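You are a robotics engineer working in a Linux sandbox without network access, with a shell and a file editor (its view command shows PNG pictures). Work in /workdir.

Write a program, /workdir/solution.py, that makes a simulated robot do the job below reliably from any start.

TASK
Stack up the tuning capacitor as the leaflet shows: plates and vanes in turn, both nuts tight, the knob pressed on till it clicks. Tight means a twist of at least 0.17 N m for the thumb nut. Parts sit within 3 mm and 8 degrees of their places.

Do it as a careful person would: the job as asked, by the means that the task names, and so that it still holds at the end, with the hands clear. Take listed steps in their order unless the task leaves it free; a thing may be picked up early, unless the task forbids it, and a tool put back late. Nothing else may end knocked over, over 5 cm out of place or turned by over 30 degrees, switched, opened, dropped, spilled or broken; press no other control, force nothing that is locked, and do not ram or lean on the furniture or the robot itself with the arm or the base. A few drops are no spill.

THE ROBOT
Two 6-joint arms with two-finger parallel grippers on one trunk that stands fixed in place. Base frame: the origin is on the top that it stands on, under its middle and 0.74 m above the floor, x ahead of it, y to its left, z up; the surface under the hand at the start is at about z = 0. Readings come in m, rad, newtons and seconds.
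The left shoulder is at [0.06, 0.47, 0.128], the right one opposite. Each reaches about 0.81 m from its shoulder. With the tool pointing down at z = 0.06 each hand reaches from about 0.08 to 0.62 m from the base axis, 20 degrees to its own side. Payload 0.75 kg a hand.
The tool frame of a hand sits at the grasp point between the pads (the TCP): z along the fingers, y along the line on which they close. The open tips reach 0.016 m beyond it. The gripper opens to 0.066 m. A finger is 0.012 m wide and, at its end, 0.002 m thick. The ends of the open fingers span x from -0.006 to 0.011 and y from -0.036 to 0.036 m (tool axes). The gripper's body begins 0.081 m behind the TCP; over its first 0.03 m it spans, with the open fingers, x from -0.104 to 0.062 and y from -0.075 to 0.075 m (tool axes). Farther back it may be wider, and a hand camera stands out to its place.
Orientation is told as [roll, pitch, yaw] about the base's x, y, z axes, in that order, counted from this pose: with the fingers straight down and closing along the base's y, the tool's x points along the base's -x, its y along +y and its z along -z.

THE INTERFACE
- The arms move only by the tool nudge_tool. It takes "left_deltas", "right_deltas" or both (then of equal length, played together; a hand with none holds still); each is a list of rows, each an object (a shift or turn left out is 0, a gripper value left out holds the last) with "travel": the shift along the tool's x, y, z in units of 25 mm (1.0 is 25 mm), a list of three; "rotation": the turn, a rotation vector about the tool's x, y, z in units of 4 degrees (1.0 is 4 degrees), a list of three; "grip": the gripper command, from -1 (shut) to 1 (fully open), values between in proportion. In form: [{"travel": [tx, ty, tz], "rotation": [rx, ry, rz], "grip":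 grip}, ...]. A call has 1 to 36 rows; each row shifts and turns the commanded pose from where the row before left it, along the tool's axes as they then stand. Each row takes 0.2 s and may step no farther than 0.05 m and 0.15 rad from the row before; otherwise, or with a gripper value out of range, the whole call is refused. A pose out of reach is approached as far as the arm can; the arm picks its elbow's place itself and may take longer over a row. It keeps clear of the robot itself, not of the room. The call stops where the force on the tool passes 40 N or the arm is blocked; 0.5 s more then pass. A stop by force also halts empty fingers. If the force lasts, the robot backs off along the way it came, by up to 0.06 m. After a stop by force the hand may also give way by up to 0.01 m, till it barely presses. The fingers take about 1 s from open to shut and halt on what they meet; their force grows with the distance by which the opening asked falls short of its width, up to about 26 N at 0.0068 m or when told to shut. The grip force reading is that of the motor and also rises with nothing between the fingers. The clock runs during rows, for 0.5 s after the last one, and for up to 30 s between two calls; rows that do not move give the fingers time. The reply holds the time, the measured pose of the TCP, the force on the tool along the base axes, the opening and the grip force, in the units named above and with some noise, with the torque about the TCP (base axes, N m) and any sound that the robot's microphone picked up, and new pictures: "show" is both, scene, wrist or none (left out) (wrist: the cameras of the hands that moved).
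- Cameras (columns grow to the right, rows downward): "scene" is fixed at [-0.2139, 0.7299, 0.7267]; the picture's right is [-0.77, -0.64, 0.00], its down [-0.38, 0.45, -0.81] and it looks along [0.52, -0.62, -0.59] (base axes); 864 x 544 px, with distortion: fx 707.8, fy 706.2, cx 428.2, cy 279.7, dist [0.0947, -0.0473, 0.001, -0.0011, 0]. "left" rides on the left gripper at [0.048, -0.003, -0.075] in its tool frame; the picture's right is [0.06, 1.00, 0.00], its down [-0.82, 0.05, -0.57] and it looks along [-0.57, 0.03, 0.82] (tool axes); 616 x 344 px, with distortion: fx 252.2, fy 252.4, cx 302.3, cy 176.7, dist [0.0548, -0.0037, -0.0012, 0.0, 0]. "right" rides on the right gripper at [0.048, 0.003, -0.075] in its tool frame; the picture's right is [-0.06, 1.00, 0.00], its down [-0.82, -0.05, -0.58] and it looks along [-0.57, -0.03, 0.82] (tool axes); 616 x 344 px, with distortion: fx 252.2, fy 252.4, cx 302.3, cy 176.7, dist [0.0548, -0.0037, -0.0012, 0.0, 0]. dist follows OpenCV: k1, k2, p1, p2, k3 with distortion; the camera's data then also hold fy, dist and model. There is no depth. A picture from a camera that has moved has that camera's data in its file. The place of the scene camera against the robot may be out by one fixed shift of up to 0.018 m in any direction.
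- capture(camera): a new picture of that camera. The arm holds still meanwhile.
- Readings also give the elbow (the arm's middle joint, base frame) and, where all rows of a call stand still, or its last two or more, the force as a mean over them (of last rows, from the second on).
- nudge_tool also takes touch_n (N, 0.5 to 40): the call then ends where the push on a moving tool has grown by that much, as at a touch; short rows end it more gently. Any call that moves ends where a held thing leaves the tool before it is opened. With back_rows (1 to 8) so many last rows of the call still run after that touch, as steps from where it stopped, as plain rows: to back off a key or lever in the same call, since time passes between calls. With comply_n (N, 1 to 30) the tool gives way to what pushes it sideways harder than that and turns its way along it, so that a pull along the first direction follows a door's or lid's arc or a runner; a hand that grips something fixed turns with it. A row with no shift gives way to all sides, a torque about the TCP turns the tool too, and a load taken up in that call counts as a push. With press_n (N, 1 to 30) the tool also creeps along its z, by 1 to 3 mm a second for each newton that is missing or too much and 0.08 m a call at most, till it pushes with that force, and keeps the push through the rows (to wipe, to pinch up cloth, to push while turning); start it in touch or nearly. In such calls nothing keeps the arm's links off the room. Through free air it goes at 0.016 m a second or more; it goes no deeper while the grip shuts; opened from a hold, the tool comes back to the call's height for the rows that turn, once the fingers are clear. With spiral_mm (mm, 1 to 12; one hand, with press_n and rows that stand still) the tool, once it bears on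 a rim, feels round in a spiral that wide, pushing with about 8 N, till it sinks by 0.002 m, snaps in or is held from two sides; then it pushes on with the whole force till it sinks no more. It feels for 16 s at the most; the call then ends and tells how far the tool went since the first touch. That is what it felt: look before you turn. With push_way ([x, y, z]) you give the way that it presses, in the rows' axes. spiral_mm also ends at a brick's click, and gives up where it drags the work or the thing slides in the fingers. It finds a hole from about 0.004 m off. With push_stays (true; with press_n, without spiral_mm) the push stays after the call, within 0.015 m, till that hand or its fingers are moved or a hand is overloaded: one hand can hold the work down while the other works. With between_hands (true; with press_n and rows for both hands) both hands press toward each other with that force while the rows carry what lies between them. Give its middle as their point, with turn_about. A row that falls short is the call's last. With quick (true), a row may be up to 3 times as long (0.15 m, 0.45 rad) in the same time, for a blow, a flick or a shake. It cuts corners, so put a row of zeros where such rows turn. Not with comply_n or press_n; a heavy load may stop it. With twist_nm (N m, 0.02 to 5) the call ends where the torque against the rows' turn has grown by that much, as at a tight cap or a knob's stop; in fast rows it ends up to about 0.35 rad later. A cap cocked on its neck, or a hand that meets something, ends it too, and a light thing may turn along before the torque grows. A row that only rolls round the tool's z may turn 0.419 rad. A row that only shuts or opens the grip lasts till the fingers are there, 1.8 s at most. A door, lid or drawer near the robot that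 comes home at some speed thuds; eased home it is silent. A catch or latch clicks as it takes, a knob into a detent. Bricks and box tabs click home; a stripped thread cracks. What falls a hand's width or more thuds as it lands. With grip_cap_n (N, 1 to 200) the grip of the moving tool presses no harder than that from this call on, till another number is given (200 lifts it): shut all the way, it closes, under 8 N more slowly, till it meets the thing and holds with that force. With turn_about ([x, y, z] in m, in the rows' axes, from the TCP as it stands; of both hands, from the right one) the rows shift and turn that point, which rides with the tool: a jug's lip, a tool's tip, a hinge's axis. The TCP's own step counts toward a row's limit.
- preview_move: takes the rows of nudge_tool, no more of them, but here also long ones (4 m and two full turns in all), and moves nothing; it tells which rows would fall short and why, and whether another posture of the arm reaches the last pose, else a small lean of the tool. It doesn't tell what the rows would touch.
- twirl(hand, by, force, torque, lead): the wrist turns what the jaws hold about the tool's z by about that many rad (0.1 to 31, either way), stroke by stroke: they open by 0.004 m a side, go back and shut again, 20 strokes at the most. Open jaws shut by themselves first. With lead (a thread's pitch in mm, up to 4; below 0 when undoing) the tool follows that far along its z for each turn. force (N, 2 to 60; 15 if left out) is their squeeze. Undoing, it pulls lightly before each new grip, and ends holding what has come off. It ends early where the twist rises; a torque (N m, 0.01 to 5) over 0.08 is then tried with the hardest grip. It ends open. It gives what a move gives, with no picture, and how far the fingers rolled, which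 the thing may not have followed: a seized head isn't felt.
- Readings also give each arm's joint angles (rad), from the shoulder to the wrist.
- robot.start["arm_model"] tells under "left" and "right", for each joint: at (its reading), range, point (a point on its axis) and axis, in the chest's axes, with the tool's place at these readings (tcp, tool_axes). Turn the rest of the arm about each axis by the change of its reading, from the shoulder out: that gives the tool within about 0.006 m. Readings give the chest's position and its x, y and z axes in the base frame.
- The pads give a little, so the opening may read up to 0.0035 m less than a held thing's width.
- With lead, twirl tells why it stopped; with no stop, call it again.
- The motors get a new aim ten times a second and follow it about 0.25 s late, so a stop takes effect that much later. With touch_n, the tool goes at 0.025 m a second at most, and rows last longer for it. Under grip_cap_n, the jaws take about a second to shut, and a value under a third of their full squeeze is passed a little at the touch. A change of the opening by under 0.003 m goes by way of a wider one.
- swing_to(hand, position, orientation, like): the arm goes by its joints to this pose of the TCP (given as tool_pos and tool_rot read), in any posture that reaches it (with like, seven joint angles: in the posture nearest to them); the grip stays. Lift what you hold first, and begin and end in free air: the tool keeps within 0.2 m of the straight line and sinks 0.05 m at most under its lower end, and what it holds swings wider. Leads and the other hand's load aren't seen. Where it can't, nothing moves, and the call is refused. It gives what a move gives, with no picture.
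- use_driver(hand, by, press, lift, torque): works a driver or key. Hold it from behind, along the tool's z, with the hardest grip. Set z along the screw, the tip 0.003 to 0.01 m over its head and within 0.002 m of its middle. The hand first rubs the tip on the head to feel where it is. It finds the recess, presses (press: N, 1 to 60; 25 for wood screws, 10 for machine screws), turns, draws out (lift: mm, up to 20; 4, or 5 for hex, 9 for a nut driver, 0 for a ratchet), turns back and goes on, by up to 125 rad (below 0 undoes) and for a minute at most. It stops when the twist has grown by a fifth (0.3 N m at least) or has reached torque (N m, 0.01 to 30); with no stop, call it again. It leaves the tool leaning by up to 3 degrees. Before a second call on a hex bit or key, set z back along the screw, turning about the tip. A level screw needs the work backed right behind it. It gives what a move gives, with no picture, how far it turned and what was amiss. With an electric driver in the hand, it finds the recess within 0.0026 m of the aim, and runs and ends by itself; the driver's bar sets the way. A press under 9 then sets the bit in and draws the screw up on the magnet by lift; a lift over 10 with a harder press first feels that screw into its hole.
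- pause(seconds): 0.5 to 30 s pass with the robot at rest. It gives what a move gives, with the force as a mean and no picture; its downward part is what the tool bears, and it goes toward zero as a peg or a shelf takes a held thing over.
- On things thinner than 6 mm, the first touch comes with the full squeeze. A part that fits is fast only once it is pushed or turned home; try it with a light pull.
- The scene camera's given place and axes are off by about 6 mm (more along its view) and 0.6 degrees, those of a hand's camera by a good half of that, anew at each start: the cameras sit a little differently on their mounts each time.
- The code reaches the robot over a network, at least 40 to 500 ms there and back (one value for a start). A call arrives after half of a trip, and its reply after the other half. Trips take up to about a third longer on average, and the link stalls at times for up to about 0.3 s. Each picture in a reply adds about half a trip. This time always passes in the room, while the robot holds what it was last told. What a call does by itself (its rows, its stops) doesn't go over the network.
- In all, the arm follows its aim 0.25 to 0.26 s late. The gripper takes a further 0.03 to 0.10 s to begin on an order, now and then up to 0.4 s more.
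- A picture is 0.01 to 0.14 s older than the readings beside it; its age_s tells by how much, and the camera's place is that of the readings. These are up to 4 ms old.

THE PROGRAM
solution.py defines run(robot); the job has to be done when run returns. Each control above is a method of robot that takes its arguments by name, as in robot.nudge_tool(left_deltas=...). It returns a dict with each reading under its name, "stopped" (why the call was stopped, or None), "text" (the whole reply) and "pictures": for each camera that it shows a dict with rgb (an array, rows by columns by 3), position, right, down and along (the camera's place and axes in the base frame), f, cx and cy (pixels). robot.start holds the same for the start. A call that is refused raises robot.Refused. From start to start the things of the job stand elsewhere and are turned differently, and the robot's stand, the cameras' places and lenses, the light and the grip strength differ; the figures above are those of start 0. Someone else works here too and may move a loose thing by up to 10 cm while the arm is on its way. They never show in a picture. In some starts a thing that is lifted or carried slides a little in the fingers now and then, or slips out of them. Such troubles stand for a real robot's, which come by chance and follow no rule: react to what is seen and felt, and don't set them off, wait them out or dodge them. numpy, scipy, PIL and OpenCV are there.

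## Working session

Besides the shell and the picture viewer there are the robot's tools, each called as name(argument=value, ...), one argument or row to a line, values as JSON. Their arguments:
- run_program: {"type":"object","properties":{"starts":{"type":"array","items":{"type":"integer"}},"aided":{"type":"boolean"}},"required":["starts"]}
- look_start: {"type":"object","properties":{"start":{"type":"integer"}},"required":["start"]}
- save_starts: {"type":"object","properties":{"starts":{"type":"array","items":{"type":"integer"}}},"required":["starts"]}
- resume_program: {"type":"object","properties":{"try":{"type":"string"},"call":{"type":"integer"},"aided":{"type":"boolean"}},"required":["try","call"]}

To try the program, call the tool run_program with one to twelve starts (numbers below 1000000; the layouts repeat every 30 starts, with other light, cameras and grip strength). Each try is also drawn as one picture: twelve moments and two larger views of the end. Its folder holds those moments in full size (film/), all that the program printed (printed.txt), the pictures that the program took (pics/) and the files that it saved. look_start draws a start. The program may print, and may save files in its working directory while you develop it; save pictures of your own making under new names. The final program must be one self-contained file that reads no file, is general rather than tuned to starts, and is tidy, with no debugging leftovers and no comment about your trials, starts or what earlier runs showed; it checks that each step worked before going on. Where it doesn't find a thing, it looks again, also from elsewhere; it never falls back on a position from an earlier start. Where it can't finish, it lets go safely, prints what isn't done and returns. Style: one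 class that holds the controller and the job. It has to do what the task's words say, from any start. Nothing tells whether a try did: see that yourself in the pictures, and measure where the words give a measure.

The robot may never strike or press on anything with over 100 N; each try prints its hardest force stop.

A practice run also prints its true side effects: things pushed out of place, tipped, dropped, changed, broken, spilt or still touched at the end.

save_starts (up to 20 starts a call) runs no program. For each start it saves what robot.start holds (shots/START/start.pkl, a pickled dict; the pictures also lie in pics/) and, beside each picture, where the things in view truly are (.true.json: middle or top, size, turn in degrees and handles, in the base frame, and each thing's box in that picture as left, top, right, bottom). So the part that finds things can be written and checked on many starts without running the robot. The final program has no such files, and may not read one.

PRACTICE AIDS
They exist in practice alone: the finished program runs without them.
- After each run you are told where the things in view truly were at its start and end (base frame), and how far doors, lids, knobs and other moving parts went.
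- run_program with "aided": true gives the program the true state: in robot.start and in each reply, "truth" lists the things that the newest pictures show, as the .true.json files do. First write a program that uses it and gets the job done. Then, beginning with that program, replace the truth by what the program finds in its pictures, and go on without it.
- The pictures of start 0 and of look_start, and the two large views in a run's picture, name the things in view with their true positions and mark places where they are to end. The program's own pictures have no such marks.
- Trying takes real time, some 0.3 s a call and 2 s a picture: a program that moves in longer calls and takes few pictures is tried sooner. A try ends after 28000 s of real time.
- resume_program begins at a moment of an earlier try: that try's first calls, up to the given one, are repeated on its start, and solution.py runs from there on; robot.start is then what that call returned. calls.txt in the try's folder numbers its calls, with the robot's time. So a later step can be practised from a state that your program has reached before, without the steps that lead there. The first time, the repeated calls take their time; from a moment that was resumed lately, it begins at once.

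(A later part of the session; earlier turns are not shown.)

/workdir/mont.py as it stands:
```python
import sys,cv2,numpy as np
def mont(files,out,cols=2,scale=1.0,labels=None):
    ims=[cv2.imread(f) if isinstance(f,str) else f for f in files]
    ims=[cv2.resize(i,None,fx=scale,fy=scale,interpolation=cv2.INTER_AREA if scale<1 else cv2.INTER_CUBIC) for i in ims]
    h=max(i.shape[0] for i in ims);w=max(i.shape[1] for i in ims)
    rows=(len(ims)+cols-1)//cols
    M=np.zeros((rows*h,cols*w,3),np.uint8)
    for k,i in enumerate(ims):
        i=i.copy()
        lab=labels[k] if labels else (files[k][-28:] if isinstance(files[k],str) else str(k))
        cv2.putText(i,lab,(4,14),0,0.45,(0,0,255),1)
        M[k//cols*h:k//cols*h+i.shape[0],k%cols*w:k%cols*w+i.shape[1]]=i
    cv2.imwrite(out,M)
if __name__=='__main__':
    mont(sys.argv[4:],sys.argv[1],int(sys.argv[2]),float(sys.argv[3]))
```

```bash
cd /workdir; cat src/o_hand.py
```

```text
    # ------------------------------------------------------------ picking up

    def mounting(self, arm, step, held, width):
        """The best turn of a part that sits at held in the hand for going on at step; None if there is none."""
        kind, best = step.kind, None
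        for angle in np.arange(12) * np.pi / 6 if kind.round else (0,):
            seated = self.base @ step.seat @ pose(rot_z(angle)) @ inv(held)
            lean = np.arccos(np.clip(-seated[2, 2], -1, 1))
            tips = apply(inv(self.base @ step.seat) @ seated, fingertips(width))
            off_axis = norm(held[:2, 3] + held[:2, 2] * kind.middle[2])
            if (lean > kind.most_lean or tips[:, 2].min() < -0.007 or tips[:, 2].mean() > kind.shallowest
                    or ((kind is NUT or kind is KNOB) and off_axis > 0.004)):
                return None
            poses = [shift(z=z) @ seated for z in np.linspace(0, step.mouth + 0.012 - step.seat[2, 3], 4)]
            readings = [readings_for(arm, T) for T in poses]
            if any(q is None for q in readings) or (kind is NUT and self.astride(arm, step, 0.012) is None):
                continue
            pins = apply(self.base, PINS)
            gap = min(hand_gap(T, width + extra, pins) for T in poses for extra in (0, 0.008))
            room = min(self.clearance(arm, q, width + 0.01, with_base=False) for q in readings[::3])
            if gap > 0.001 and room > 0.005:
                q = readings[-1]
                cost = 300 * max(0, 0.005 - gap) + 0.1 * abs(q[5]) + 3 * max(0, 0.75 - q[2]) + 3 * max(0, abs(q[5]) - 2.7)
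                if best is None or cost < best.cost:
                    best = Record(cost=cost, angle=angle)
        return best

    def grasp_options(self, part):
        """All grips of a part with the leans that the hand may take, cheapest first; after a miss the fingers go in closer."""
        kind, options, lowest = part.kind, [], lowest_point(part)
        leeway = ((0.014, 0.014, 0.008) if kind.round else (0.012, 0.005, 0.005))[len(part.tried) % 3]
        for grip in kind.grips:
            upright = part.T @ grip.T
            contact = np.array([0.003 * (not kind.round), 0, grip.contact])
            slope = -np.arcsin(np.clip(upright[2, 1], -1, 1))
            for level, pitch in itertools.product((0, 0.5, 1) if abs(slope) > 0.06 else (0,), PITCHES):
                T = turned_about(upright, contact, turn((-level * slope, 0, 0)) @ rot_y(pitch))
                lean = np.arccos(np.clip(-T[2, 2], -1, 1))
                if lean < 1.1:
                    opening = min(OPEN, grip.width + (0.012 if grip.on_part else leeway))
                    sunk = max(0.0, lowest - apply(T, fingertips(opening))[:, 2].min())
                    cost = 3 * abs(pitch) + 2 * abs(level * slope) + 1.5 * lean + 250 * sunk + grip.cost + 3 * (abs(pitch) > 2.55)
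                    cost += sum(2.5 * likeness(T, failed.T) + 3 * (failed.width == grip.width) * (kind is PLATE)
                                for failed in part.tried)
                    options.append(Record(T=T, grip=grip, width=grip.width, opening=opening, cost=cost))
        return sorted(options, key=lambda option: option.cost)

    def plan_grasp(self, part, step, before=None, firmness=0.0):
        """The best grasp of a part: rather one that lets it go on at step directly, and one like the plan before."""
        others = [apply(p.T, p.kind.points[::3]) for p in self.parts
                  if p is not part and norm(p.T[:3, 3] - part.T[:3, 3]) < 0.2]
        others += [apply(self.base @ done.seat, done.kind.points[::3]) for done in self.stack]
        others = np.vstack([apply(self.base, PINS), apply(self.base, BASE.points), *others])
        best = None
        for option in self.grasp_options(part):
            if best is not None and option.cost > best.total:
                break
            for arm in self.arms:
                ends = [readings_for(arm, option.T @ shift(z=z)) for z in (0.004, -0.035)]
                if any(q is None for q in ends):
                    continue
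                room = min(self.clearance(arm, q, option.opening, with_base=False) for q in ends) - 0.003 * part.refusals
                gap = min(hand_gap(option.T @ shift(z=z), option.opening, others) for z in (0, -0.02))
                if room < 0.002:
                    continue
                q = ends[1]
                total = (option.cost + 60 * max(0, 0.02 - room) + 300 * max(0, 0.008 - room) + 400 * max(0, 0.004 - gap) + 0.1 * abs(q[5])
                         + 3 * max(0, 0.75 - q[2]) + 0.15 * norm(q - arm.q) + self.landing_cost(part, option))
                if before is not None:
                    total += firmness * (not same_way(before, arm, option.T))
                if step is not None and (best is None or total < best.total):
                    mounting = self.mounting(arm, step, inv(option.T) @ part.T, option.width)
                    total += 4 if mounting is None else mounting.cost
                if best is None or total < best.total:
                    best = Record(**vars(option), arm=arm, total=total)
        if best: self.say('grasp', best.arm.hand, [g is best.grip for g in part.kind.grips].index(True), round(best.cost, 2), round(best.total, 2), np.arccos(-best.T[2, 2]) / DEG)  #dbg
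        return best

    def landing_cost(self, part, option):
        """Grows with the share of the fingertips that would come down on something that lies on the mat."""
        tips = apply(option.T, np.vstack([fingertips(option.opening + extra) for extra in (-0.004, 0.004, 0.01)]))
        if not part.views or option.grip.on_part or lowest_point(part) > 0.005:
            return 0.0
        risk = np.interp(tips[:, 2], (0.006, 0.008, 0.011, 0.016), (5, 3, 1.5 * (part.kind is PLATE), 0))
        seen = np.array([mat_at(view, tips * (1, 1, 0)) for view in part.views])
        return np.mean(((seen.min(0) < 0) & (seen.max(0) <= 0)) * risk)

    def approach(self, plan):
        """The pose, backed off along the fingers, from which the hand goes in."""
        for back in (0.075, 0.055):
            q = readings_for(plan.arm, plan.T @ shift(z=-back))
            if q is not None and self.clearance(plan.arm, q, plan.opening) > 0.005:
                return plan.T @ shift(z=-back)
        return plan.T @ shift(z=-0.035)

    def pick(self, part, step=None):
        """Looks at a part from close by and picks it up; gives the arm that holds it, or None."""
        plan, examined = self.plan_grasp(part, step), False
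        for firmness in (0.3, 0.7, 1.5, 5):
            if plan is not None:
                self.make_way(plan.arm)
                view = self.look(plan.arm, readings_for(plan.arm, self.approach(plan)), grip=OPEN)
                there = self.sight_part(view, part, part.kind.sure_score) or examined
                if not there:
                    there = examined = self.examine(part)
            if plan is None or not there:
                self.lose(part)
                return None
            before, plan = plan, self.plan_grasp(part, step, plan, firmness)
            if plan is not None and same_way(before, plan.arm, plan.T) and norm(plan.arm.q - view.q) < 0.01:
                if self.grasp(part, plan):
                    return plan.arm
                break
        part.failures += 1
        return None

    def grasp(self, part, plan):
        """Goes in from the approach, shuts the fingers and lifts; tells whether the part came along."""
        arm, kind = plan.arm, part.kind
        held = inv(plan.T) @ part.T
        part.tried.append(plan)
        if not self.can_follow(arm, [readings_for(arm, plan.T @ shift(z=z)) for z in (-0.035, 0.004)]):
            self.say('cannot follow')  #dbg
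            part.refusals += 1
            return False
        self.slide(arm, true_tool(arm, arm.q), plan.T @ shift(z=-0.03), grip=plan.opening, still=2, show='wrist')
        before = apply(part.T, kind.middle)
        if not self.sight_part(self.wrist_view(arm, self.reply), part, kind.sure_score) and not kind.round:
            self.retreat(arm, self.approach(plan))
            self.lose(part)
            return False
        moved = apply(part.T, kind.middle) - before
        goal = shift(*moved) @ plan.T
        above = goal @ shift(z=-0.022)
        q = readings_for(arm, above)
        within = min(kind.aim_within, (plan.opening - plan.width) / 4.5)
        if norm(moved) > 0.008 or q is None or not self.settle(arm, q, np.array([(0, 0, TIP)]), within):
            self.retreat(arm, self.approach(plan))
            return False
        softness = min(1.0, (norm(goal[:2, 3] - arm.shoulder[:2]) / 0.45) ** 2)
        if not self.descend(arm, above, goal @ shift(z=kind.press * softness), 0.0012 + 0.004 * softness):
            self.swing(arm, arm.q)
        short = (inv(true_tool(arm, arm.q)) @ goal)[2, 3]
        self.say('at grasp', moved * 1e3, twist_of(inv(goal) @ true_tool(arm, arm.q)) * 1e3, self.reply[arm.hand + '_force'])  #dbg
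        shut = short < TIP - plan.grip.contact + 0.0005 or len(part.tried) > 3
        if shut:
            self.set_grip(arm, 0)
        self.say('shut', arm.width, plan.width)  #dbg
        if shut and abs(arm.width - plan.width + 0.0008) < (0.003 if kind.round else 0.005):
            arm.load = Record(kind=kind, part=part, T=shift(z=max(short, 0)) @ held, width=arm.width)
            self.parts = [other for other in self.parts if other is not part]
        else:
            self.set_grip(arm, plan.opening)
        self.retreat(arm, self.approach(plan), show='none' if arm.load is None else 'wrist', still=2)
        return arm.load is not None and self.check_load(arm, 0.004) is not None

    def descend(self, arm, start, end, step):
        """Goes on from a settled pose along a line, keeping the aim's offset so that no joint stirs needlessly."""
        count = int(np.ceil(norm(end[:3, 3] - start[:3, 3]) / step + 1e-9))
        first = readings_for(arm, start)
        readings = [readings_for(arm, between(start, end, share)) for share in np.arange(1, count + 1) / count]
        aims = [arm.aim + q - first - 2 * LAG * np.clip((first - q) / 0.006, 0, 1) for q in readings if q is not None]
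        return self.send(arm, aims)

    def check_load(self, arm, doubt):
        """Measures the carried part anew and gives the view; if it cannot be made out, it is put down."""
        view = self.wrist_view(arm, self.reply) if arm.hand in (self.reply.get('pictures') or ()) else self.look(arm)
        if arm.width < arm.load.width - 0.014 or arm.width < 0.008:
            self.give_up_load(arm)
        if self.inspect_load(view, doubt) or self.inspect_load(view, 0.01):
            return view
        self.rise(arm, 0.13 if beyond_base(true_tool(arm, arm.q)[None, :3, 3], self.base) < 0.05 else 0)
        self.put_down(arm)
        return None

    def give_up_load(self, arm):
        """Takes note that the carried part has left the hand, and breaks off what was being done with it."""
        load, arm.load = arm.load, None
        self.lose(new_part(load.kind, shift(*true_tool(arm, arm.q)[:2, 3])))
        self.set_grip(arm, load.width + 0.012)
        self.rise(arm, SHAFT_TOP + 0.028)
        raise Dropped(f'the {load.kind.name} left the {arm.hand} hand')

    def lose(self, part):
        self.say('LOST', part.kind.name, part.T[:3, 3])  #dbg
        self.parts = [other for other in self.parts if other is not part]
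        self.lost.append(part)

    # ------------------------------------------------------------ putting down

    def free_spots(self, arm, radius, keep_off, taker):
        """Places on the bare mat with room for a thing of this radius, the handiest for arm and taker first."""
        room = cv2.distanceTransform(self.mat.astype(np.uint8), cv2.DIST_L2, 3)[::5, ::5].ravel() * CELL
        spots = GRID[::5, ::5].reshape(-1, 3)
        for part in self.parts:
            room = np.minimum(room, np.linalg.norm(spots - apply(part.T, part.kind.middle), axis=1) - part.kind.radius)
        for centre in (self.base[:3, 3], *keep_off):
            room = np.minimum(room, np.linalg.norm(spots - centre, axis=1) - 0.11)
        cost = (np.linalg.norm(spots - true_tool(arm, arm.q)[:3, 3] * (1, 1, 0), axis=1)
                + sum(weight * np.maximum(0, np.abs(np.hypot(*(spots - one.shoulder)[:, :2].T) - 0.38) - 0.13)
                      for one, weight in ((arm, 3), (taker, 8)))
                + 15 * np.maximum(0, radius + 0.022 - room) + 3 * np.maximum(0, 0.09 - self.beyond_room(spots + 0.05 * UP)))
        return spots[np.argsort(cost)[:150]]

    def plan_put_down(self, arm, keep_off, taker):
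        """The tool's pose that sets the carried part on the mat as level as the hand's bulk allows."""
        load = arm.load
        level = inv(load.T)[:3, :3]
        lean = turn_of(align(level[:, 2], -UP))
        for most in (0.85, 0.77, 0.7, 0.55, 0.3, 0.0):
            rot = turn(unit(lean) * max(0.0, norm(lean) - most)) @ level
            lowest = min(lowest_point(Record(kind=load.kind, T=pose(rot) @ load.T)), (fingertips(load.width) @ rot[2]).min())
            middle = rot @ apply(load.T, load.kind.middle) * (1, 1, 0)
            for spot in self.free_spots(arm, load.kind.radius, keep_off, taker)[::3 if most else 1]:
                found = []
                for heading in np.arange(12) * np.pi / 6:
                    T = flat(*spot[:2], heading) @ pose(rot, -middle - lowest * UP)
                    ends = [readings_for(arm, shift(z=z) @ T) for z in (-0.003, 0.05)]
                    if all(q is not None and self.clearance(arm, q) > 0.004 for q in ends):
                        found.append((norm(ends[1] - arm.q), T))
                if found:
                    return min(found, key=lambda item: item[0])[1]
        return None

    def put_down(self, arm, keep_off=(), taker=None):
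        """Sets the carried part flat on a free piece of the mat, to be gripped anew from there."""
        load, T = arm.load, self.plan_put_down(arm, keep_off, taker or arm)
        self.say('put down', load.kind.name, T is not None and T[:3, 3])  #dbg
        if T is None:
            raise Unfinished(f'there is no place to put the {load.kind.name} down')
        if self.travel(arm, readings_for(arm, shift(z=0.05) @ T), still=0):
            self.slide(arm, shift(z=0.05) @ T, shift(z=-0.002) @ T, step=0.007)
        T = true_tool(arm, arm.q)
        arm.load = None
        self.set_grip(arm, load.width + 0.014)
        self.slide(arm, T, shift(z=0.06) @ T, still=0)
        rests = T @ load.T
        self.parts.append(new_part(load.kind, flat(*rests[:2, 3], yaw_of(rests))))
        self.parts[-1].failures = load.part.failures + 0.3
```

```bash
cd /workdir; cat src/m_motion.py; cat dev.py tmp/v.py exp/dbg.py exp/full.py
```

```text
# ---------------------------------------------------------------- the controller and the job

OPEN, ASTRIDE = 0.066, 0.042
SLIP_LEVER = 0.0048  # the twist that surely gets through to a nut, per newton of grip


class CapacitorJob:
    def __init__(self, robot):
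        self.robot = robot
        self.arms = [self.new_arm('left', (-1, 1, 1, -1, 1, -1)), self.new_arm('right', (1, 1, 1, 1, 1, 1))]
        self.reply, self.sounds = None, ''
        self.note(robot.start)
        self.sightings, self.marks = [], []
        self.base, self.base_fresh, self.base_placed = None, False, None
        self.leaflet = None
        self.back_wall, self.side_wall, self.table_edge = 0.68, -0.6, 0.6
        self.mat = np.zeros(GRID.shape[:2], bool)
        self.parts, self.spares, self.lost, self.stack = [], [], [], []
        self.log = []  #dbg

    def new_arm(self, hand, signs):
        start = self.robot.start
        shoulder = np.add(start['chest position'], start['arm_model'][hand]['point'][1])
        seat = inv(read_pose(start, hand)) @ view_of(start['pictures'][hand]).T
        q = inverse(shoulder, read_pose(start, hand))
        return Record(hand=hand, shoulder=shoulder, signs=np.array(signs), side=np.sign(shoulder[1]), seat=seat,
                      errors=np.zeros(21), q=q, aim=q, aim_known=False, width=0.0, strength=15.0, load=None)

    # ------------------------------------------------------------ moving

    def note(self, reply):
        self.reply = reply
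        self.sounds += str(reply.get('heard') or '')
        for arm in self.arms:
            angles = np.delete(reply[arm.hand + '_joint angles'], 2) * arm.signs
            finer = inverse(arm.shoulder, read_pose(reply, arm.hand))
            arm.q = finer if finer is not None and np.abs(finer - angles).max() < 0.02 else angles
            arm.width = reply[arm.hand + '_grip_width']
            arm.strength = max(arm.strength, reply[arm.hand + '_grasp_force'])
        if reply['stopped']: self.say('STOPPED', reply['stopped'])  #dbg
        return reply

    def swing(self, arm, q):
        """Swings to the joint angles q, which also makes the commanded pose known again."""
        aim = q - DROOP * weight_torques(q)
        T = forward(arm.shoulder, aim)
        try:
            self.note(self.robot.swing_to(hand=arm.hand, position=T[:3, 3].tolist(),
                                          orientation=Rotation.from_matrix(T[:3, :3] @ DOWN).as_euler('xyz').tolist(),
                                          like=np.insert(aim * arm.signs, 2, 0).tolist()))
        except self.robot.Refused:
            self.say('SWING REFUSED')  #dbg
            return
        arm.aim_known = not self.reply['stopped']
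        arm.aim = aim if arm.aim_known else arm.q

    def play(self, arm, rows, aim, grip, **options):
        """Runs rows that bring the motors' aim to these joint angles; tells whether the arm went unhindered."""
        if grip is not None:
            rows[0] = {**rows[0], 'grip': float(np.clip(2 * grip / OPEN - 1, -1, 1))}
        for first in range(0, len(rows), 36):
            chosen = options if first + 36 >= len(rows) else {k: v for k, v in options.items() if k != 'show'}
            self.note(self.robot.nudge_tool(**{arm.hand + '_deltas': rows[first:first + 36]}, **chosen))
            if self.reply['stopped']:
                arm.aim, arm.aim_known = arm.q, False
                if arm.load is not None and 'left the tool' in self.reply['stopped']:
                    self.give_up_load(arm)
                return False
        arm.aim, arm.aim_known = (arm.q, False) if 'press_n' in options else (aim, arm.aim_known)
        return True

    def send(self, arm, aims, stride=0.04, still=1, grip=None, **options):
        """Leads the motors' aim through these joint angles."""
        path = [arm.aim]
        for aim in aims:
            path += joint_steps(arm.shoulder, path[-1], aim, stride, min(0.135, 5 * stride))
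        path += path[-1:] * still
        return self.play(arm, rows_between([forward(arm.shoulder, q) for q in path]), path[-1], grip, **options)

    def roll(self, arm, to, grip=None, step=0.4, **options):
        """Sets the grip, if given, and then rolls the hand about its fingers to this angle of the last joint."""
        count = int(abs(to - arm.aim[5]) / step) + 1
        rows = [{'travel': [0, 0, 0]}] * (grip is not None) + [{'rotation': [0, 0, float(to - arm.aim[5]) / count / (4 * DEG)]}] * count
        return self.play(arm, rows, np.r_[arm.aim[:5], to], grip, **options)

    def move(self, arm, readings, **options):
        """Goes through these joint readings, aiming beyond each for the joints' sag and friction."""
        aims, before = [], arm.q
        for q in readings:
            aims.append(q - DROOP * weight_torques(q) + LAG * np.clip((q - before) / 0.002, -1, 1))
            before = q
        return self.send(arm, aims, **options)

    def slide(self, arm, start, end, step=0.01, **options):
        """Moves the tool along the straight line between two poses, as far as that is in reach."""
        count = int(np.ceil(norm(end[:3, 3] - start[:3, 3]) / step + 1e-9))
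        readings = [readings_for(arm, between(start, end, share)) for share in np.arange(1, count + 1) / count]
        return self.move(arm, [q for q in readings if q is not None] or [arm.q], **options)

    def retreat(self, arm, end, **options):
        return self.slide(arm, true_tool(arm, arm.q), end, **options)

    def settle(self, arm, q, points, tolerance):
        """Comes down onto the readings q again and again till the tool's points lie within tolerance in x and y."""
        wanted = apply(true_tool(arm, q), points)
        aim = q - DROOP * weight_torques(q) + LAG
        for attempt in range(12):
            back = aim - LAG - (0.012, 0.025, 0.02, 0.025, 0.025, 0.025)
            if not self.send(arm, [back, back, aim], stride=0.012):
                return False
            miss = apply(true_tool(arm, arm.q), points) - wanted
            if np.linalg.norm(miss[:, :2], axis=1).max() < tolerance * (1 + 0.08 * attempt) and abs(miss[0, 2]) < 0.004:
                break
            aim = aim + (q - arm.q) / (attempt + 1.3)
        self.say('settle', attempt + 1, miss.ravel() * 1e3)  #dbg
        return True

    def can_follow(self, arm, readings):
        """Whether the controller, which keeps clear of the robot's own body, would go through these readings."""
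        rows = rows_between([forward(arm.shoulder, q) for q in (arm.aim, *readings)])
        return 'fall short' not in self.robot.preview_move(**{arm.hand + '_deltas': rows})['text']

    def set_grip(self, arm, width):
        return self.send(arm, [], still=2, grip=width)

    # ------------------------------------------------------------ keeping clear

    def beyond_room(self, points, with_base=True):
        """How far each point is from the walls, the leaflet, the mast and the capacitor."""
        gaps = [self.back_wall - points[:, 0], points[:, 1] - self.side_wall,
                beyond_column(points, (0, 0), 0.03, 2.0), beyond_column(points, (0, 0), 0.056, 0.075)]
        if self.leaflet is not None:
            gaps.append(beyond_leaflet(points, self.leaflet))
        if with_base and self.base is not None:
            gaps.append(beyond_base(points, self.base))
        return np.min(gaps, 0)

    def clearance(self, arm, q, width=OPEN, load=None, with_base=True):
        """The least gap between the arm, with what it carries, and what it must not touch; the wrist always minds the base."""
        T = true_tool(arm, q)
        hand = hand_spheres(width)
        if load is not None:
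            carried = apply(load.T, load.kind.points[::12])
            hand = np.vstack([hand, np.c_[carried, np.full(len(carried), 0.003)]])
        centres, radii = apply(T, hand[:, :3]), hand[:, 3]
        links = link_spheres(arm, q)
        room = self.beyond_room(centres, with_base)
        room[12:16] = self.beyond_room(centres[12:16])
        own = np.minimum.reduce([beyond_column(centres, arm.shoulder, 0.102, 0.077),
                                 beyond_column(apply(forward(arm.shoulder, q), hand[:, :3]), arm.shoulder, 0.11, 0.083),
                                 beyond_column(centres, arm.shoulder, 0.055, 0.15),
                                 beyond_rod(centres, arm.shoulder, links[-1, :3], 0.02)])
        return min((np.minimum(room, own) - radii).min(),
                   (self.beyond_room(links[:, :3]) - links[:, 3]).min(),
                   (centres[8:16, 2] - radii[8:16]).min() - 0.02)

    def route(self, arm, goal, wary):
        """Joint readings to pass through on the way to goal: the first of several ways that is clear enough."""
        def raised(q):
            T = true_tool(arm, q)
            rise = max(0.0, 0.165 - T[2, 3])
            above = readings_for(arm, shift(z=rise) @ T)
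            return q - (0, rise / max(0.4, norm(T[:3, 3] - arm.shoulder)), 0, 0, 0, 0) if above is None else above

        def drawn_in(q, roll):
            return np.array([q[0], -0.1, 1.7, 0, 1.54, roll])

        def margin(q):
            height = true_tool(arm, q)[2, 3] - (0.05 if arm.load is None else 0.07)
            return min(self.clearance(arm, q, max(arm.width, 0.03), arm.load), height)

        a, b = arm.q, goal
        inner = [drawn_in(a, a[5]), drawn_in(b, b[5])]
        ways = [[], [raised(a), raised(b)], [raised(a), inner[0], raised(b)], [raised(a), inner[1], raised(b)],
                inner, [raised(a), *inner, raised(b)], [raised(a), inner[0], drawn_in(b, a[5]), inner[1], raised(b)]]
        ways = ways[5:] if wary else ways
        enough = min(0.025, margin(a), margin(b)) - 0.003
        margins = []
        for way in ways:
            stops = [a, *way, b]
            margins.append(min((margin(q) for one, other in zip(stops, stops[1:])
                                for q in joint_steps(arm.shoulder, one, other, 0.025, 0.2)), default=enough))
            if margins[-1] >= enough:
                break
        if max(margins) < enough: self.say('TIGHT ROUTE', enough, margins)  #dbg
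        return [*ways[int(np.argmax(margins))], b]

    def travel(self, arm, goal, **options):
        """Goes to the readings goal; if it meets something on the way, it tries once more, drawn in and high up."""
        for wary in (False, True):
            if not arm.aim_known:
                self.swing(arm, arm.q)
            if self.move(arm, self.route(arm, goal, wary), **options):
                return True
        return False

    def rise(self, arm, height, **options):
        """Draws the hand straight up till its fingertips are at this height."""
        T = true_tool(arm, arm.q)
        if not arm.aim_known:
            self.swing(arm, arm.q)
        return self.slide(arm, T, shift(z=max(0.005, height + TIP - T[2, 3])) @ T, **options)

    def park(self, arm):
        home = np.array([-0.2 * arm.side, -0.3, 1.7, 0, 1.74, np.clip(arm.q[5], -1, 1)])
        if np.abs(arm.q - home).max() > 0.08:
            self.travel(arm, home, still=0)

    def make_way(self, arm):
        for other in self.arms:
            if other is not arm:
                self.park(other)
import os; os.environ['OMP_NUM_THREADS']='1'; os.environ['OPENBLAS_NUM_THREADS']='1'
import glob,json,pickle,sys,time
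sys.path.insert(0,'/workdir')
from mont import mont
for _f in sorted(glob.glob('/workdir/src/*.py')):
    if os.path.basename(_f)<'m': exec(compile(open(_f).read(),_f,'exec'))
_j=''.join(open(f).read() for f in sorted(glob.glob('/workdir/src/*.py')) if os.path.basename(f)>='m')
if _j: open('/workdir/tmp/JOB.py','w').write(_j);exec(compile(_j,'/workdir/tmp/JOB.py','exec'))
np.set_printoptions(linewidth=200,suppress=True,precision=4)
def loadpic(path):
    p=json.load(open(path+'.json'));p['rgb']=cv2.imread(path+'.png')[...,::-1].copy();return p
def load(path): return view_of(loadpic(path))
def runlog(d):
    """log entries with 'files' = {camera: path}"""
    L=pickle.load(open(d+'/log.pkl','rb'));F={c:sorted(f[:-4] for f in glob.glob(f'{d}/pics/*_{c}.png')) for c in('left','right','scene')}
    for c in F: F[c].sort(key=lambda f:int(os.path.basename(f).split('_')[0]))
    for r in L: r['files']={c:F[c].pop(0) for c in r.get('pictures',{}) if F[c]}
    return L
def draw(v,items,sc=3,crop=True,pad=8):
    im=cv2.resize(v.rgb[...,::-1],None,fx=sc,fy=sc,interpolation=cv2.INTER_CUBIC);A=[]
    for k,(S,T,*cov) in enumerate(items):
        _,uv,_=seen_edges(v,S,T,*cov);A.append(uv)
        for u in (uv+.5)*sc-.5: cv2.circle(im,tuple((u*8).round().astype(int)),7,[(255,0,255),(255,255,0),(0,0,255),(255,0,0)][k%4],-1,cv2.LINE_AA,3)
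    uv=np.vstack(A) if A else []
    if crop and len(uv):
        a=np.maximum((uv.min(0)-pad)*sc,0).astype(int);b=((uv.max(0)+pad)*sc).astype(int);im=im[a[1]:b[1],a[0]:b[0]]
    return im
def truth(s):
    T={}
    for f in sorted(glob.glob(f'/workdir/shots/{s%30}/pics/*.true.json')):
        for t in json.load(open(f))['things']: T[(t['name'],tuple(t['centre']))]=t
    return list(T.values())
exec(open('dev.py').read())
def crop(f,c,r=45,sc=3):
    im=cv2.imread(f+'.png');im=cv2.copyMakeBorder(im,r,r,r,r,0);x,y=map(int,c);return cv2.resize(im[y:y+2*r,x:x+2*r],None,fx=sc,fy=sc,interpolation=cv2.INTER_CUBIC)
def pic(L,i): return list(L[i]['files'].values())[0]
def jobof(L):
    j=CapacitorJob.__new__(CapacitorJob);j.say=lambda *a:None;j.stack=[];j.parts=[];j.spares=[];j.lost=[];j.log=[];j.base=None
    j.arms=[Record(hand=h,shoulder=np.array([.06,.47*s,.128]),side=s,errors=np.zeros(21),load=None,seat=inv(read_pose(L[0],h))@load(L[0]['files'][h]).T) for h,s in(('left',1),('right',-1))]
    return j
def viewat(j,L,i,errors=None):
    r=L[i];h=list(r['files'])[0];a=j.arms[h=='right'];a.errors=(errors or r['state']['errors'])[h];k=i
    while h+'_tool_pos' not in L[k]: k-=1
    a.q=inverse(a.shoulder,read_pose(L[k],h));a.width=L[k][h+'_grip_width'];j.base=r['state']['base']
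    return j.wrist_view(a,{'pictures':{h:loadpic(r['files'][h])}})
def nearest(v,r,name):
    T=[t for t in r['truth'] if t['name']==name]
    return min(T,key=lambda t:norm(t['centre']-v.T[:3,3])) if T else None
def joint(V,Ts,make,par,free,sig,reaches=(3,2,2,1.5,1.5,1.5)):
    par=dict(par);Ts=list(Ts);T0=list(Ts)
    for reach in reaches:
        S=make(par);Sk=[make({**par,k:par[k]+.01}) for k in free];H=np.eye(len(free))*1.;g=np.zeros(len(free));R=[]
        for i,v in enumerate(V):
            Ts[i]=T=fit_shape(v,S,Ts[i],sig,(reach,),prior=T0[i]).T;eye=inv(T)[:3,3]
            P,tg,seen=outline(S,eye);pl=apply(T,P);uv=project(v,pl);seen&=shows(v,uv);al=project(v,pl+tg@T[:3,:3].T*1e-4)-uv;al/=np.linalg.norm(al,axis=1)[:,None]+1e-9
            P,uv,n=P[seen],uv[seen],np.c_[al[seen,1],-al[seen,0]];off,st=find_edges(v,uv,n,np.ceil(reach),.6*reach)
            J=((np.array([project(v,apply(T@twist(d),P)) for d in np.eye(6)*1e-5])-uv)*n).sum(2).T/1e-5
            K=((np.array([project(v,apply(T,outline(s,eye)[0][seen])) for s in Sk])-uv)*n).sum(2).T/.01
            w=np.minimum(st/15,1)/(1+(off/(.35*reach))**2)**2/.25;A=np.linalg.inv(J.T@(w[:,None]*J)+np.diag(1/np.square(sig)));B=K.T@(w[:,None]*J)
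            pr=J.T@(w*off)-twist_of(inv(T0[i])@T)/np.square(sig)
            H+=K.T@(w[:,None]*K)-B@A@B.T;g+=K.T@(w*off)-B@A@pr;R.append(off[st>0])
        x=np.linalg.solve(H,g)*1.3
        for k,d in zip(free,x): par[k]+=d
    sd=np.sqrt(np.diag(np.linalg.inv(H)))
    print(' '.join(f'{k}={par[k]:.2f}({s:.2f})' for k,s in zip(free,sd)),'mad',np.median(np.abs(np.concatenate(R))).round(3))
    return par,Ts


import pickle, time
class Spy:
    def __init__(s,r): s.r=r;s.start=r.start;s.Refused=r.Refused;s.log=[dict(r.start,tag='start')];s.tag='';s.extra={};s.txt=open('trace.txt','w');s.t0=time.time();s.np=0;s.truth={};s.job=None;s.cap=1e9
    def __getattr__(s,n):
        def f(**k):
            if s.log[-1].get('t',0)>getattr(s,'cap',1e9): raise KeyboardInterrupt('cap')
            r=getattr(s.r,n)(**k);e=dict(r,tag=s.tag,call=n,args={a:b for a,b in k.items() if 'deltas' not in a},**s.extra)
            if e.get('pictures'): e['pictures']={c:{k:v for k,v in p.items() if k!='rgb'} for c,p in e['pictures'].items()};s.np+=1
            if getattr(s,'job',None): e['state']=dict(errors={a.hand:a.errors for a in s.job.arms},base=s.job.base,load={a.hand:a.load and (a.load.kind.name,a.load.T) for a in s.job.arms})
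            s.log.append(e)
            for k in r:
                if 'sound' in k or 'hear' in k: s.say('SOUND',k,r[k])
            if n not in('nudge_tool','swing_to','capture','preview_move'): s.say('TEXT',' | '.join(l for l in r['text'].split('\n') if not l.startswith(('left_','right_','chest'))))
            for t in r.get('truth') or []: s.truth[(t['name'],tuple(t['centre']))]=t
            return r
        return f
    def say(s,*a):
        def fm(x):
            if isinstance(x,(tuple,list)): return '('+' '.join(map(fm,x))+')'
            if isinstance(x,np.ndarray): return '['+' '.join((f'{v:.1f}' if np.abs(x).max()>.99 else f'{v:.4f}') for v in x.ravel())+']'
            if isinstance(x,float): return f'{x:.4f}' if abs(x)<.1 else f'{x:.2f}'
            return str(x)
        s.txt.write(f'{len(s.log)-1} {s.log[-1].get("t",0):.0f}s '+' '.join(map(fm,a))+'\n');s.txt.flush()
    def save(s):
        s.say('real time',time.time()-s.t0,'cpu',time.process_time(),'pictures',s.np)
        s.log[0]['pictures']={c:{} for c in s.log[0].get('pictures',{})}
        pickle.dump(s.log,open('log.pkl','wb'))
np.set_printoptions(linewidth=200,suppress=True,precision=4)
CapacitorJob.say=lambda self,*a: self.robot.say(*a)
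KINDS={'notched plate':PLATE,'brass vane':VANE,'ceramic end plate':END_PLATE,'red collar':COLLAR,'thumb nut':NUT,'fluted black knob':KNOB}
def true_parts(T):
    out=[]
    for t in T:
        if t['name'] in KINDS:
            k=KINDS[t['name']];R=rot_z(t['yaw']*DEG);m=k.middle*[1,1,0]+[0,0,t['size'][2]/2]
            p=new_part(k,pose(R,t['centre']-R@m));p.tilt=t['tilt']
            if not any(o.kind is k and norm(o.T[:3,3]-p.T[:3,3])<.01 for o in out): out.append(p)
    return out

def resumed(robot,folder,call):
    L=pickle.load(open('/workdir/runs/'+folder+'/log.pkl','rb'));st=L[call]['state'];n=int(folder.split('start')[1])
    first=dict(L[0]);first['pictures']={}
    import json,glob
    for h in('left','right'):
        f=sorted(glob.glob(f'/workdir/runs/{folder}/pics/000_{h}.json'))[0];p=json.load(open(f));p['rgb']=cv2.imread(f[:-4]+'png')[...,::-1].copy();first['pictures'][h]=p
    spy=Spy(robot);spy.start=first;j=CapacitorJob(spy);spy.job=j;j.note(robot.start);j.base=st['base'];j.marks=[j.base];j.leaflet=flat(.6,0,0)
    for a in j.arms:
        a.errors=st['errors'][a.hand];a.aim=a.q;l=st['load'][a.hand]
        if l:
            k=[k for k in KINDS.values() if k.name==l[0]][0];a.load=Record(kind=k,T=l[1],width=a.width,part=new_part(k,np.eye(4)))
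    return spy,j
def near_truth(j,names,r=.07):
    return [(t['name'][:7],np.array(t['centre'])*1e3,t['yaw'],t['tilt']) for t in j.robot.log[-1].get('truth',[]) if t['name'] in names and norm(np.subtract(t['centre'][:2],j.base[:2,3]))<r]
def nut_truth(j,step):
    p=apply(j.base,step.seat[:3,3]);return [(t['centre'][2],t['yaw'],t['tilt']) for t in j.reply.get('truth') or [] if t['name']=='thumb nut' and norm(t['centre'][:2]-p[:2])<.02]
def stack_truth(j):
    j.say('TRUTH',sorted(near_truth(j,KINDS),key=lambda t:t[1][2])[-2:])
CapacitorJob.nut_truth=nut_truth;CapacitorJob.stack_truth=stack_truth;CapacitorJob.dbg_show={'show':'wrist'}
def run(robot):
    import traceback
    spy=Spy(robot);j=CapacitorJob(spy);spy.job=j;spy.cap=2300
    try: j.run()
    except BaseException: j.say(traceback.format_exc());print(traceback.format_exc())
    finally: spy.save()
```

```bash
cd /workdir; cat pm.py; python3 pm.py 1 3 027_start2 24 26 28 30 32 62; cat src/q_base.py
```

```text
# pm.py RUN scale cols call...   montage of the pictures taken at (or last before) these calls
import sys,pickle,glob,os
from mont import mont
def files(d):
    L=pickle.load(open(d+'/log.pkl','rb'));F={c:sorted((f for f in glob.glob(f'{d}/pics/*_{c}.png')),key=lambda f:int(os.path.basename(f).split('_')[0])) for c in('left','right','scene')}
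    return {i:[F[c].pop(0) for c in r.get('pictures',{}) if F[c]] for i,r in enumerate(L) if r.get('pictures')}
fs=[];lab=[]
for a in sys.argv[3:]:
    if '_start' in a: P=files('runs/'+a);run=a;continue
    i=max(k for k in P if k<=int(a));fs.append(P[i][0]);lab.append(f'{run} {i} {os.path.basename(P[i][0])}')
if os.path.exists('tmp/m1.png'): os.remove('tmp/m1.png')
mont(fs,'tmp/m1.png',int(sys.argv[2]),float(sys.argv[1]),lab)

    # ------------------------------------------------------------ finding the base and drawing it within reach

    def open_table(self, above):
        """The cells of a view from above that show the table, with none of the tall things before it."""
        coarse, eye = above.grid[1::3, 1::3], above.view.T[:3, 3]
        cells, gaps = coarse.reshape(-1, 3), []
        for height in (0.0, 0.03, 0.06, 0.1, 0.15, 0.2):
            points = cells + (eye - cells) * min(1.0, height / eye[2])
            gaps += [self.beyond_room(points, False) - 0.04 * height]
            gaps += [beyond_column(points, arm.shoulder, 0.1, 0.03) for arm in self.arms]
        free = (np.min(gaps, 0) > 0) & (cells[:, 0] > 0.02) & (cells[:, 1] < self.table_edge)
        free = cv2.resize(free.reshape(coarse.shape[:2]).astype(np.uint8), above.clear.shape[::-1])
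        return free * above.clear > 0

    def find_base(self, views):
        """Searches these views for the base and marks its place; tells whether it was found."""
        places = []
        for view in views:
            above = from_above(view, 0.02)
            if above is not None:
                above.allowed = self.open_table(above)
                places += likely_places(above, BASE, 3)
        best = Record(score=0.55, T=None)
        for place in sorted(places, key=lambda place: -place.merit)[:24]:
            view = place.view
            guesses = [inv(view.T) @ place.T @ flat(0, 0, yaw + about, z)
                       for yaw in (-0.05, 0, 0.05) for about in (0, np.pi) for z in (-0.025, -0.008, 0.008, 0.025)]
            fit = best_fit(view, stacked_shape(self.stack), guesses, 14, [0.015] * 3 + [0.08] * 3, keep=6)
            if fit is not None and fit.count > 120 and fit.score > best.score:
                best = Record(score=fit.score, T=view.T @ fit.T)
            if best.score > 0.8:
                break
        self.say('found base', best.score, best.T is not None and twist_of(best.T))  #dbg
        if best.T is not None:
            self.mark_base(best.T)
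        return best.T is not None

    def mark_base(self, T):
        self.base = flat(*T[:2, 3], yaw_of(T))
        self.marks.append(self.base)

    def clear_map(self):
        """Counts the places as mat that only the base or loose parts cover, for those will not stay there."""
        covered = np.zeros(self.mat.shape, np.uint8)
        bodies = [apply(part.T, part.kind.points) for part in self.parts if lowest_point(part) < 0.005]
        for body in (apply(self.base, BASE.points), *bodies):
            cells = np.rint((body - GRID[0, 0])[:, 1::-1] / CELL).astype(np.int32)
            cv2.fillConvexPoly(covered, cv2.convexHull(cells), 1)
        self.mat |= cv2.dilate(covered, np.ones((7, 7))) > 0

    def handovers(self, T):
        """How many parts would have to change hands with the base at T; a pin that no arm reaches counts for far more."""
        def ease(x, y):
            point = apply(T, (x * MM, y * MM, 0))
            return np.array([np.clip((0.565 - norm(point[:2] - arm.shoulder[:2])) / 0.025, 0, 1) for arm in self.arms])

        posts, shaft = [ease(side * POST_X, POST_Y) for side in (-1, 1)], ease(0, SHAFT_Y)
        across = np.maximum(ease(-36, POST_Y), ease(36, POST_Y))
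        count = 12 * sum(1 - pin.max() for pin in (*posts, shaft))
        count += 60 * max(0.0, 0.16 - np.linalg.norm(apply(T, PINS)[:, :2], axis=1).min())
        for part in self.parts:
            distances = np.array([norm(part.T[:2, 3] - arm.shoulder[:2]) for arm in self.arms])
            eases = np.mean(posts, 0) if part.kind is NUT else across if len(part.kind.holes) > 1 else shaft
            count += 1 - eases[distances <= max(0.56, distances.min())].max()
        return count

    def plan_shift(self):
        """The best way to draw the base over the mat, with the parts that lie in that way; None if it can stay."""
        back = inv(self.base)
        outlines = [apply(back @ part.T, part.kind.points) for part in self.parts]
        things = apply(back, GRID[~self.mat])
        things = things[np.linalg.norm(things, axis=1) < 0.4]
        best = Record(cost=self.handovers(self.base) - 1.2, way=None)
        for x, y in itertools.product(np.arange(0.16, 0.37, 0.01), np.arange(-0.14, 0.145, 0.01)):
            way = np.array([x, y, 0]) - self.base[:3, 3] * (1, 1, 0)
            cost = self.handovers(shift(*way) @ self.base) + 5 * norm(way)
            if cost < best.cost:
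                local = back[:3, :3] @ way
                blocking = [part for part, points in zip(self.parts, outlines)
                            if (swept(points, local, 0.008) & (points[:, :2] @ local[:2] > 0)).any()]
                cost += 1.2 * len(blocking) + 0.04 * swept(things, local, 0).sum() + 0.01 * swept(things, local, 0.008).sum()
                if cost < best.cost:
                    best = Record(cost=cost, way=way, blocking=blocking)
        self.say('shift', self.handovers(self.base), best.cost, best.way, best.way is not None and [p.kind.name for p in best.blocking])  #dbg
        return None if best.way is None else best

    def plan_pull(self, way):
        """A grip low on the square shaft that can draw the base along way, if possible with the flats of the fingers."""
        posts, options = apply(self.base, PINS[:32]), []
        height = max([0.04] + [step.seat[2, 3] + PITCH + 0.012 for step in self.stack])
        for arm, quarter, askew, pitch in itertools.product(self.arms, range(4), (0, -0.3, 0.3), np.arange(-4, 5) * 0.14):
            T = (self.base @ flat(0, SHAFT_Y * MM, quarter * np.pi / 2 + askew, height) @ pose(DOWN @ rot_y(pitch))
                 @ shift(-0.003, 0, 0.008 - TIP))
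            path = [readings_for(arm, shift(*step) @ T) for step in (0.08 * UP, 0 * way, way / 2, way, way + 0.08 * UP)]
            if any(q is None for q in path) or np.abs(np.diff(path, axis=0)).max() > 1:
                continue
            room = min(self.clearance(arm, q, 0.026, with_base=False) for q in path)
            gap = min(hand_gap(shift(z=z) @ T, 0.026, posts) for z in (0, 0.03))
            if room > 0.01 and gap > 0.002:
                cost = (2 * abs(pitch) + 1.5 * abs(askew) + 3 * abs(unit(way) @ T[:3, 0]) ** 2 + 3 * max(0, 0.75 - path[0][2])
                        + 0.1 * abs(path[0][5]) + 20 * max(0, 0.03 - room))
                options.append(Record(arm=arm, T=T, cost=cost))
        return min(options, key=lambda option: option.cost, default=None)

    def pull_base(self, way):
        """Takes the base by its shaft and draws it along way, easing its weight and pulling harder while it lags."""
        plan = self.plan_pull(way)
        if plan is None:
            return False
        arm, above = plan.arm, shift(z=0.08) @ plan.T
        self.say('pull', arm.hand, plan.cost, np.arccos(-plan.T[2, 2]) / DEG, unit(way) @ plan.T[:3, :3])  #dbg
        self.make_way(arm)
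        self.travel(arm, readings_for(arm, above), grip=0.026)
        if self.slide(arm, above, plan.T) and self.set_grip(arm, 0) and arm.width > 0.004:
            start = true_tool(arm, arm.q)
            held, force, done = inv(start) @ self.base, 8 * unit(way) + 6 * UP, 0.0
            for _ in range(12 + int(norm(way) / 0.01)):
                goal = shift(*min(done + 0.018, norm(way)) * unit(way)) @ plan.T
                q = readings_for(arm, goal)
                if q is None or arm.width < 0.004 or done > norm(way) - 0.005:
                    break
                self.send(arm, [q + DROOP * (force_torques(q, force) - weight_torques(q))], stride=0.015, still=0)
                moved = (true_tool(arm, arm.q) - start)[:3, 3]
                self.say('  ', force, moved * 1e3, (q - arm.q) * 1e3, self.reply[arm.hand + '_force'], arm.width)  #dbg
                force[:2] += 170 * (goal - plan.T)[:2, 3] - 170 * moved[:2]
                force[:2] *= min(1.0, 18 / norm(force[:2]))
                done = moved @ unit(way)
            self.swing(arm, arm.q)
            self.base = true_tool(arm, arm.q) @ held
        self.set_grip(arm, 0.026)
        self.retreat(arm, shift(z=0.08) @ true_tool(arm, arm.q))
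        return True

    def bring_base_in_reach(self):
        """Draws the base to where both arms reach its pins, after taking loose parts out of the way."""
        pulls = 0
        for _ in range(14):
            plan = self.plan_shift()
            if plan is None or pulls == 3:
                break
            blocking = [part for part in plan.blocking if part.failures < 3]
            if blocking:
                self.set_aside(blocking[0], plan.way)
            elif self.pull_base(plan.way):
                pulls += 1
                self.find_base_again()
            else:
                break
        self.base_placed = self.base[:3, 3]

    def set_aside(self, part, way):
        """Takes a part out of the base's way."""
        try:
            arm = self.pick(part)
            if arm is not None:
                self.put_down(arm, [self.base[:3, 3] + share * way for share in (0.5, 1)] + [np.array([0.25, 0, 0])])
        except Dropped:
            pass
        if self.missing(part.kind) > 0:
            self.search(part.kind)
```

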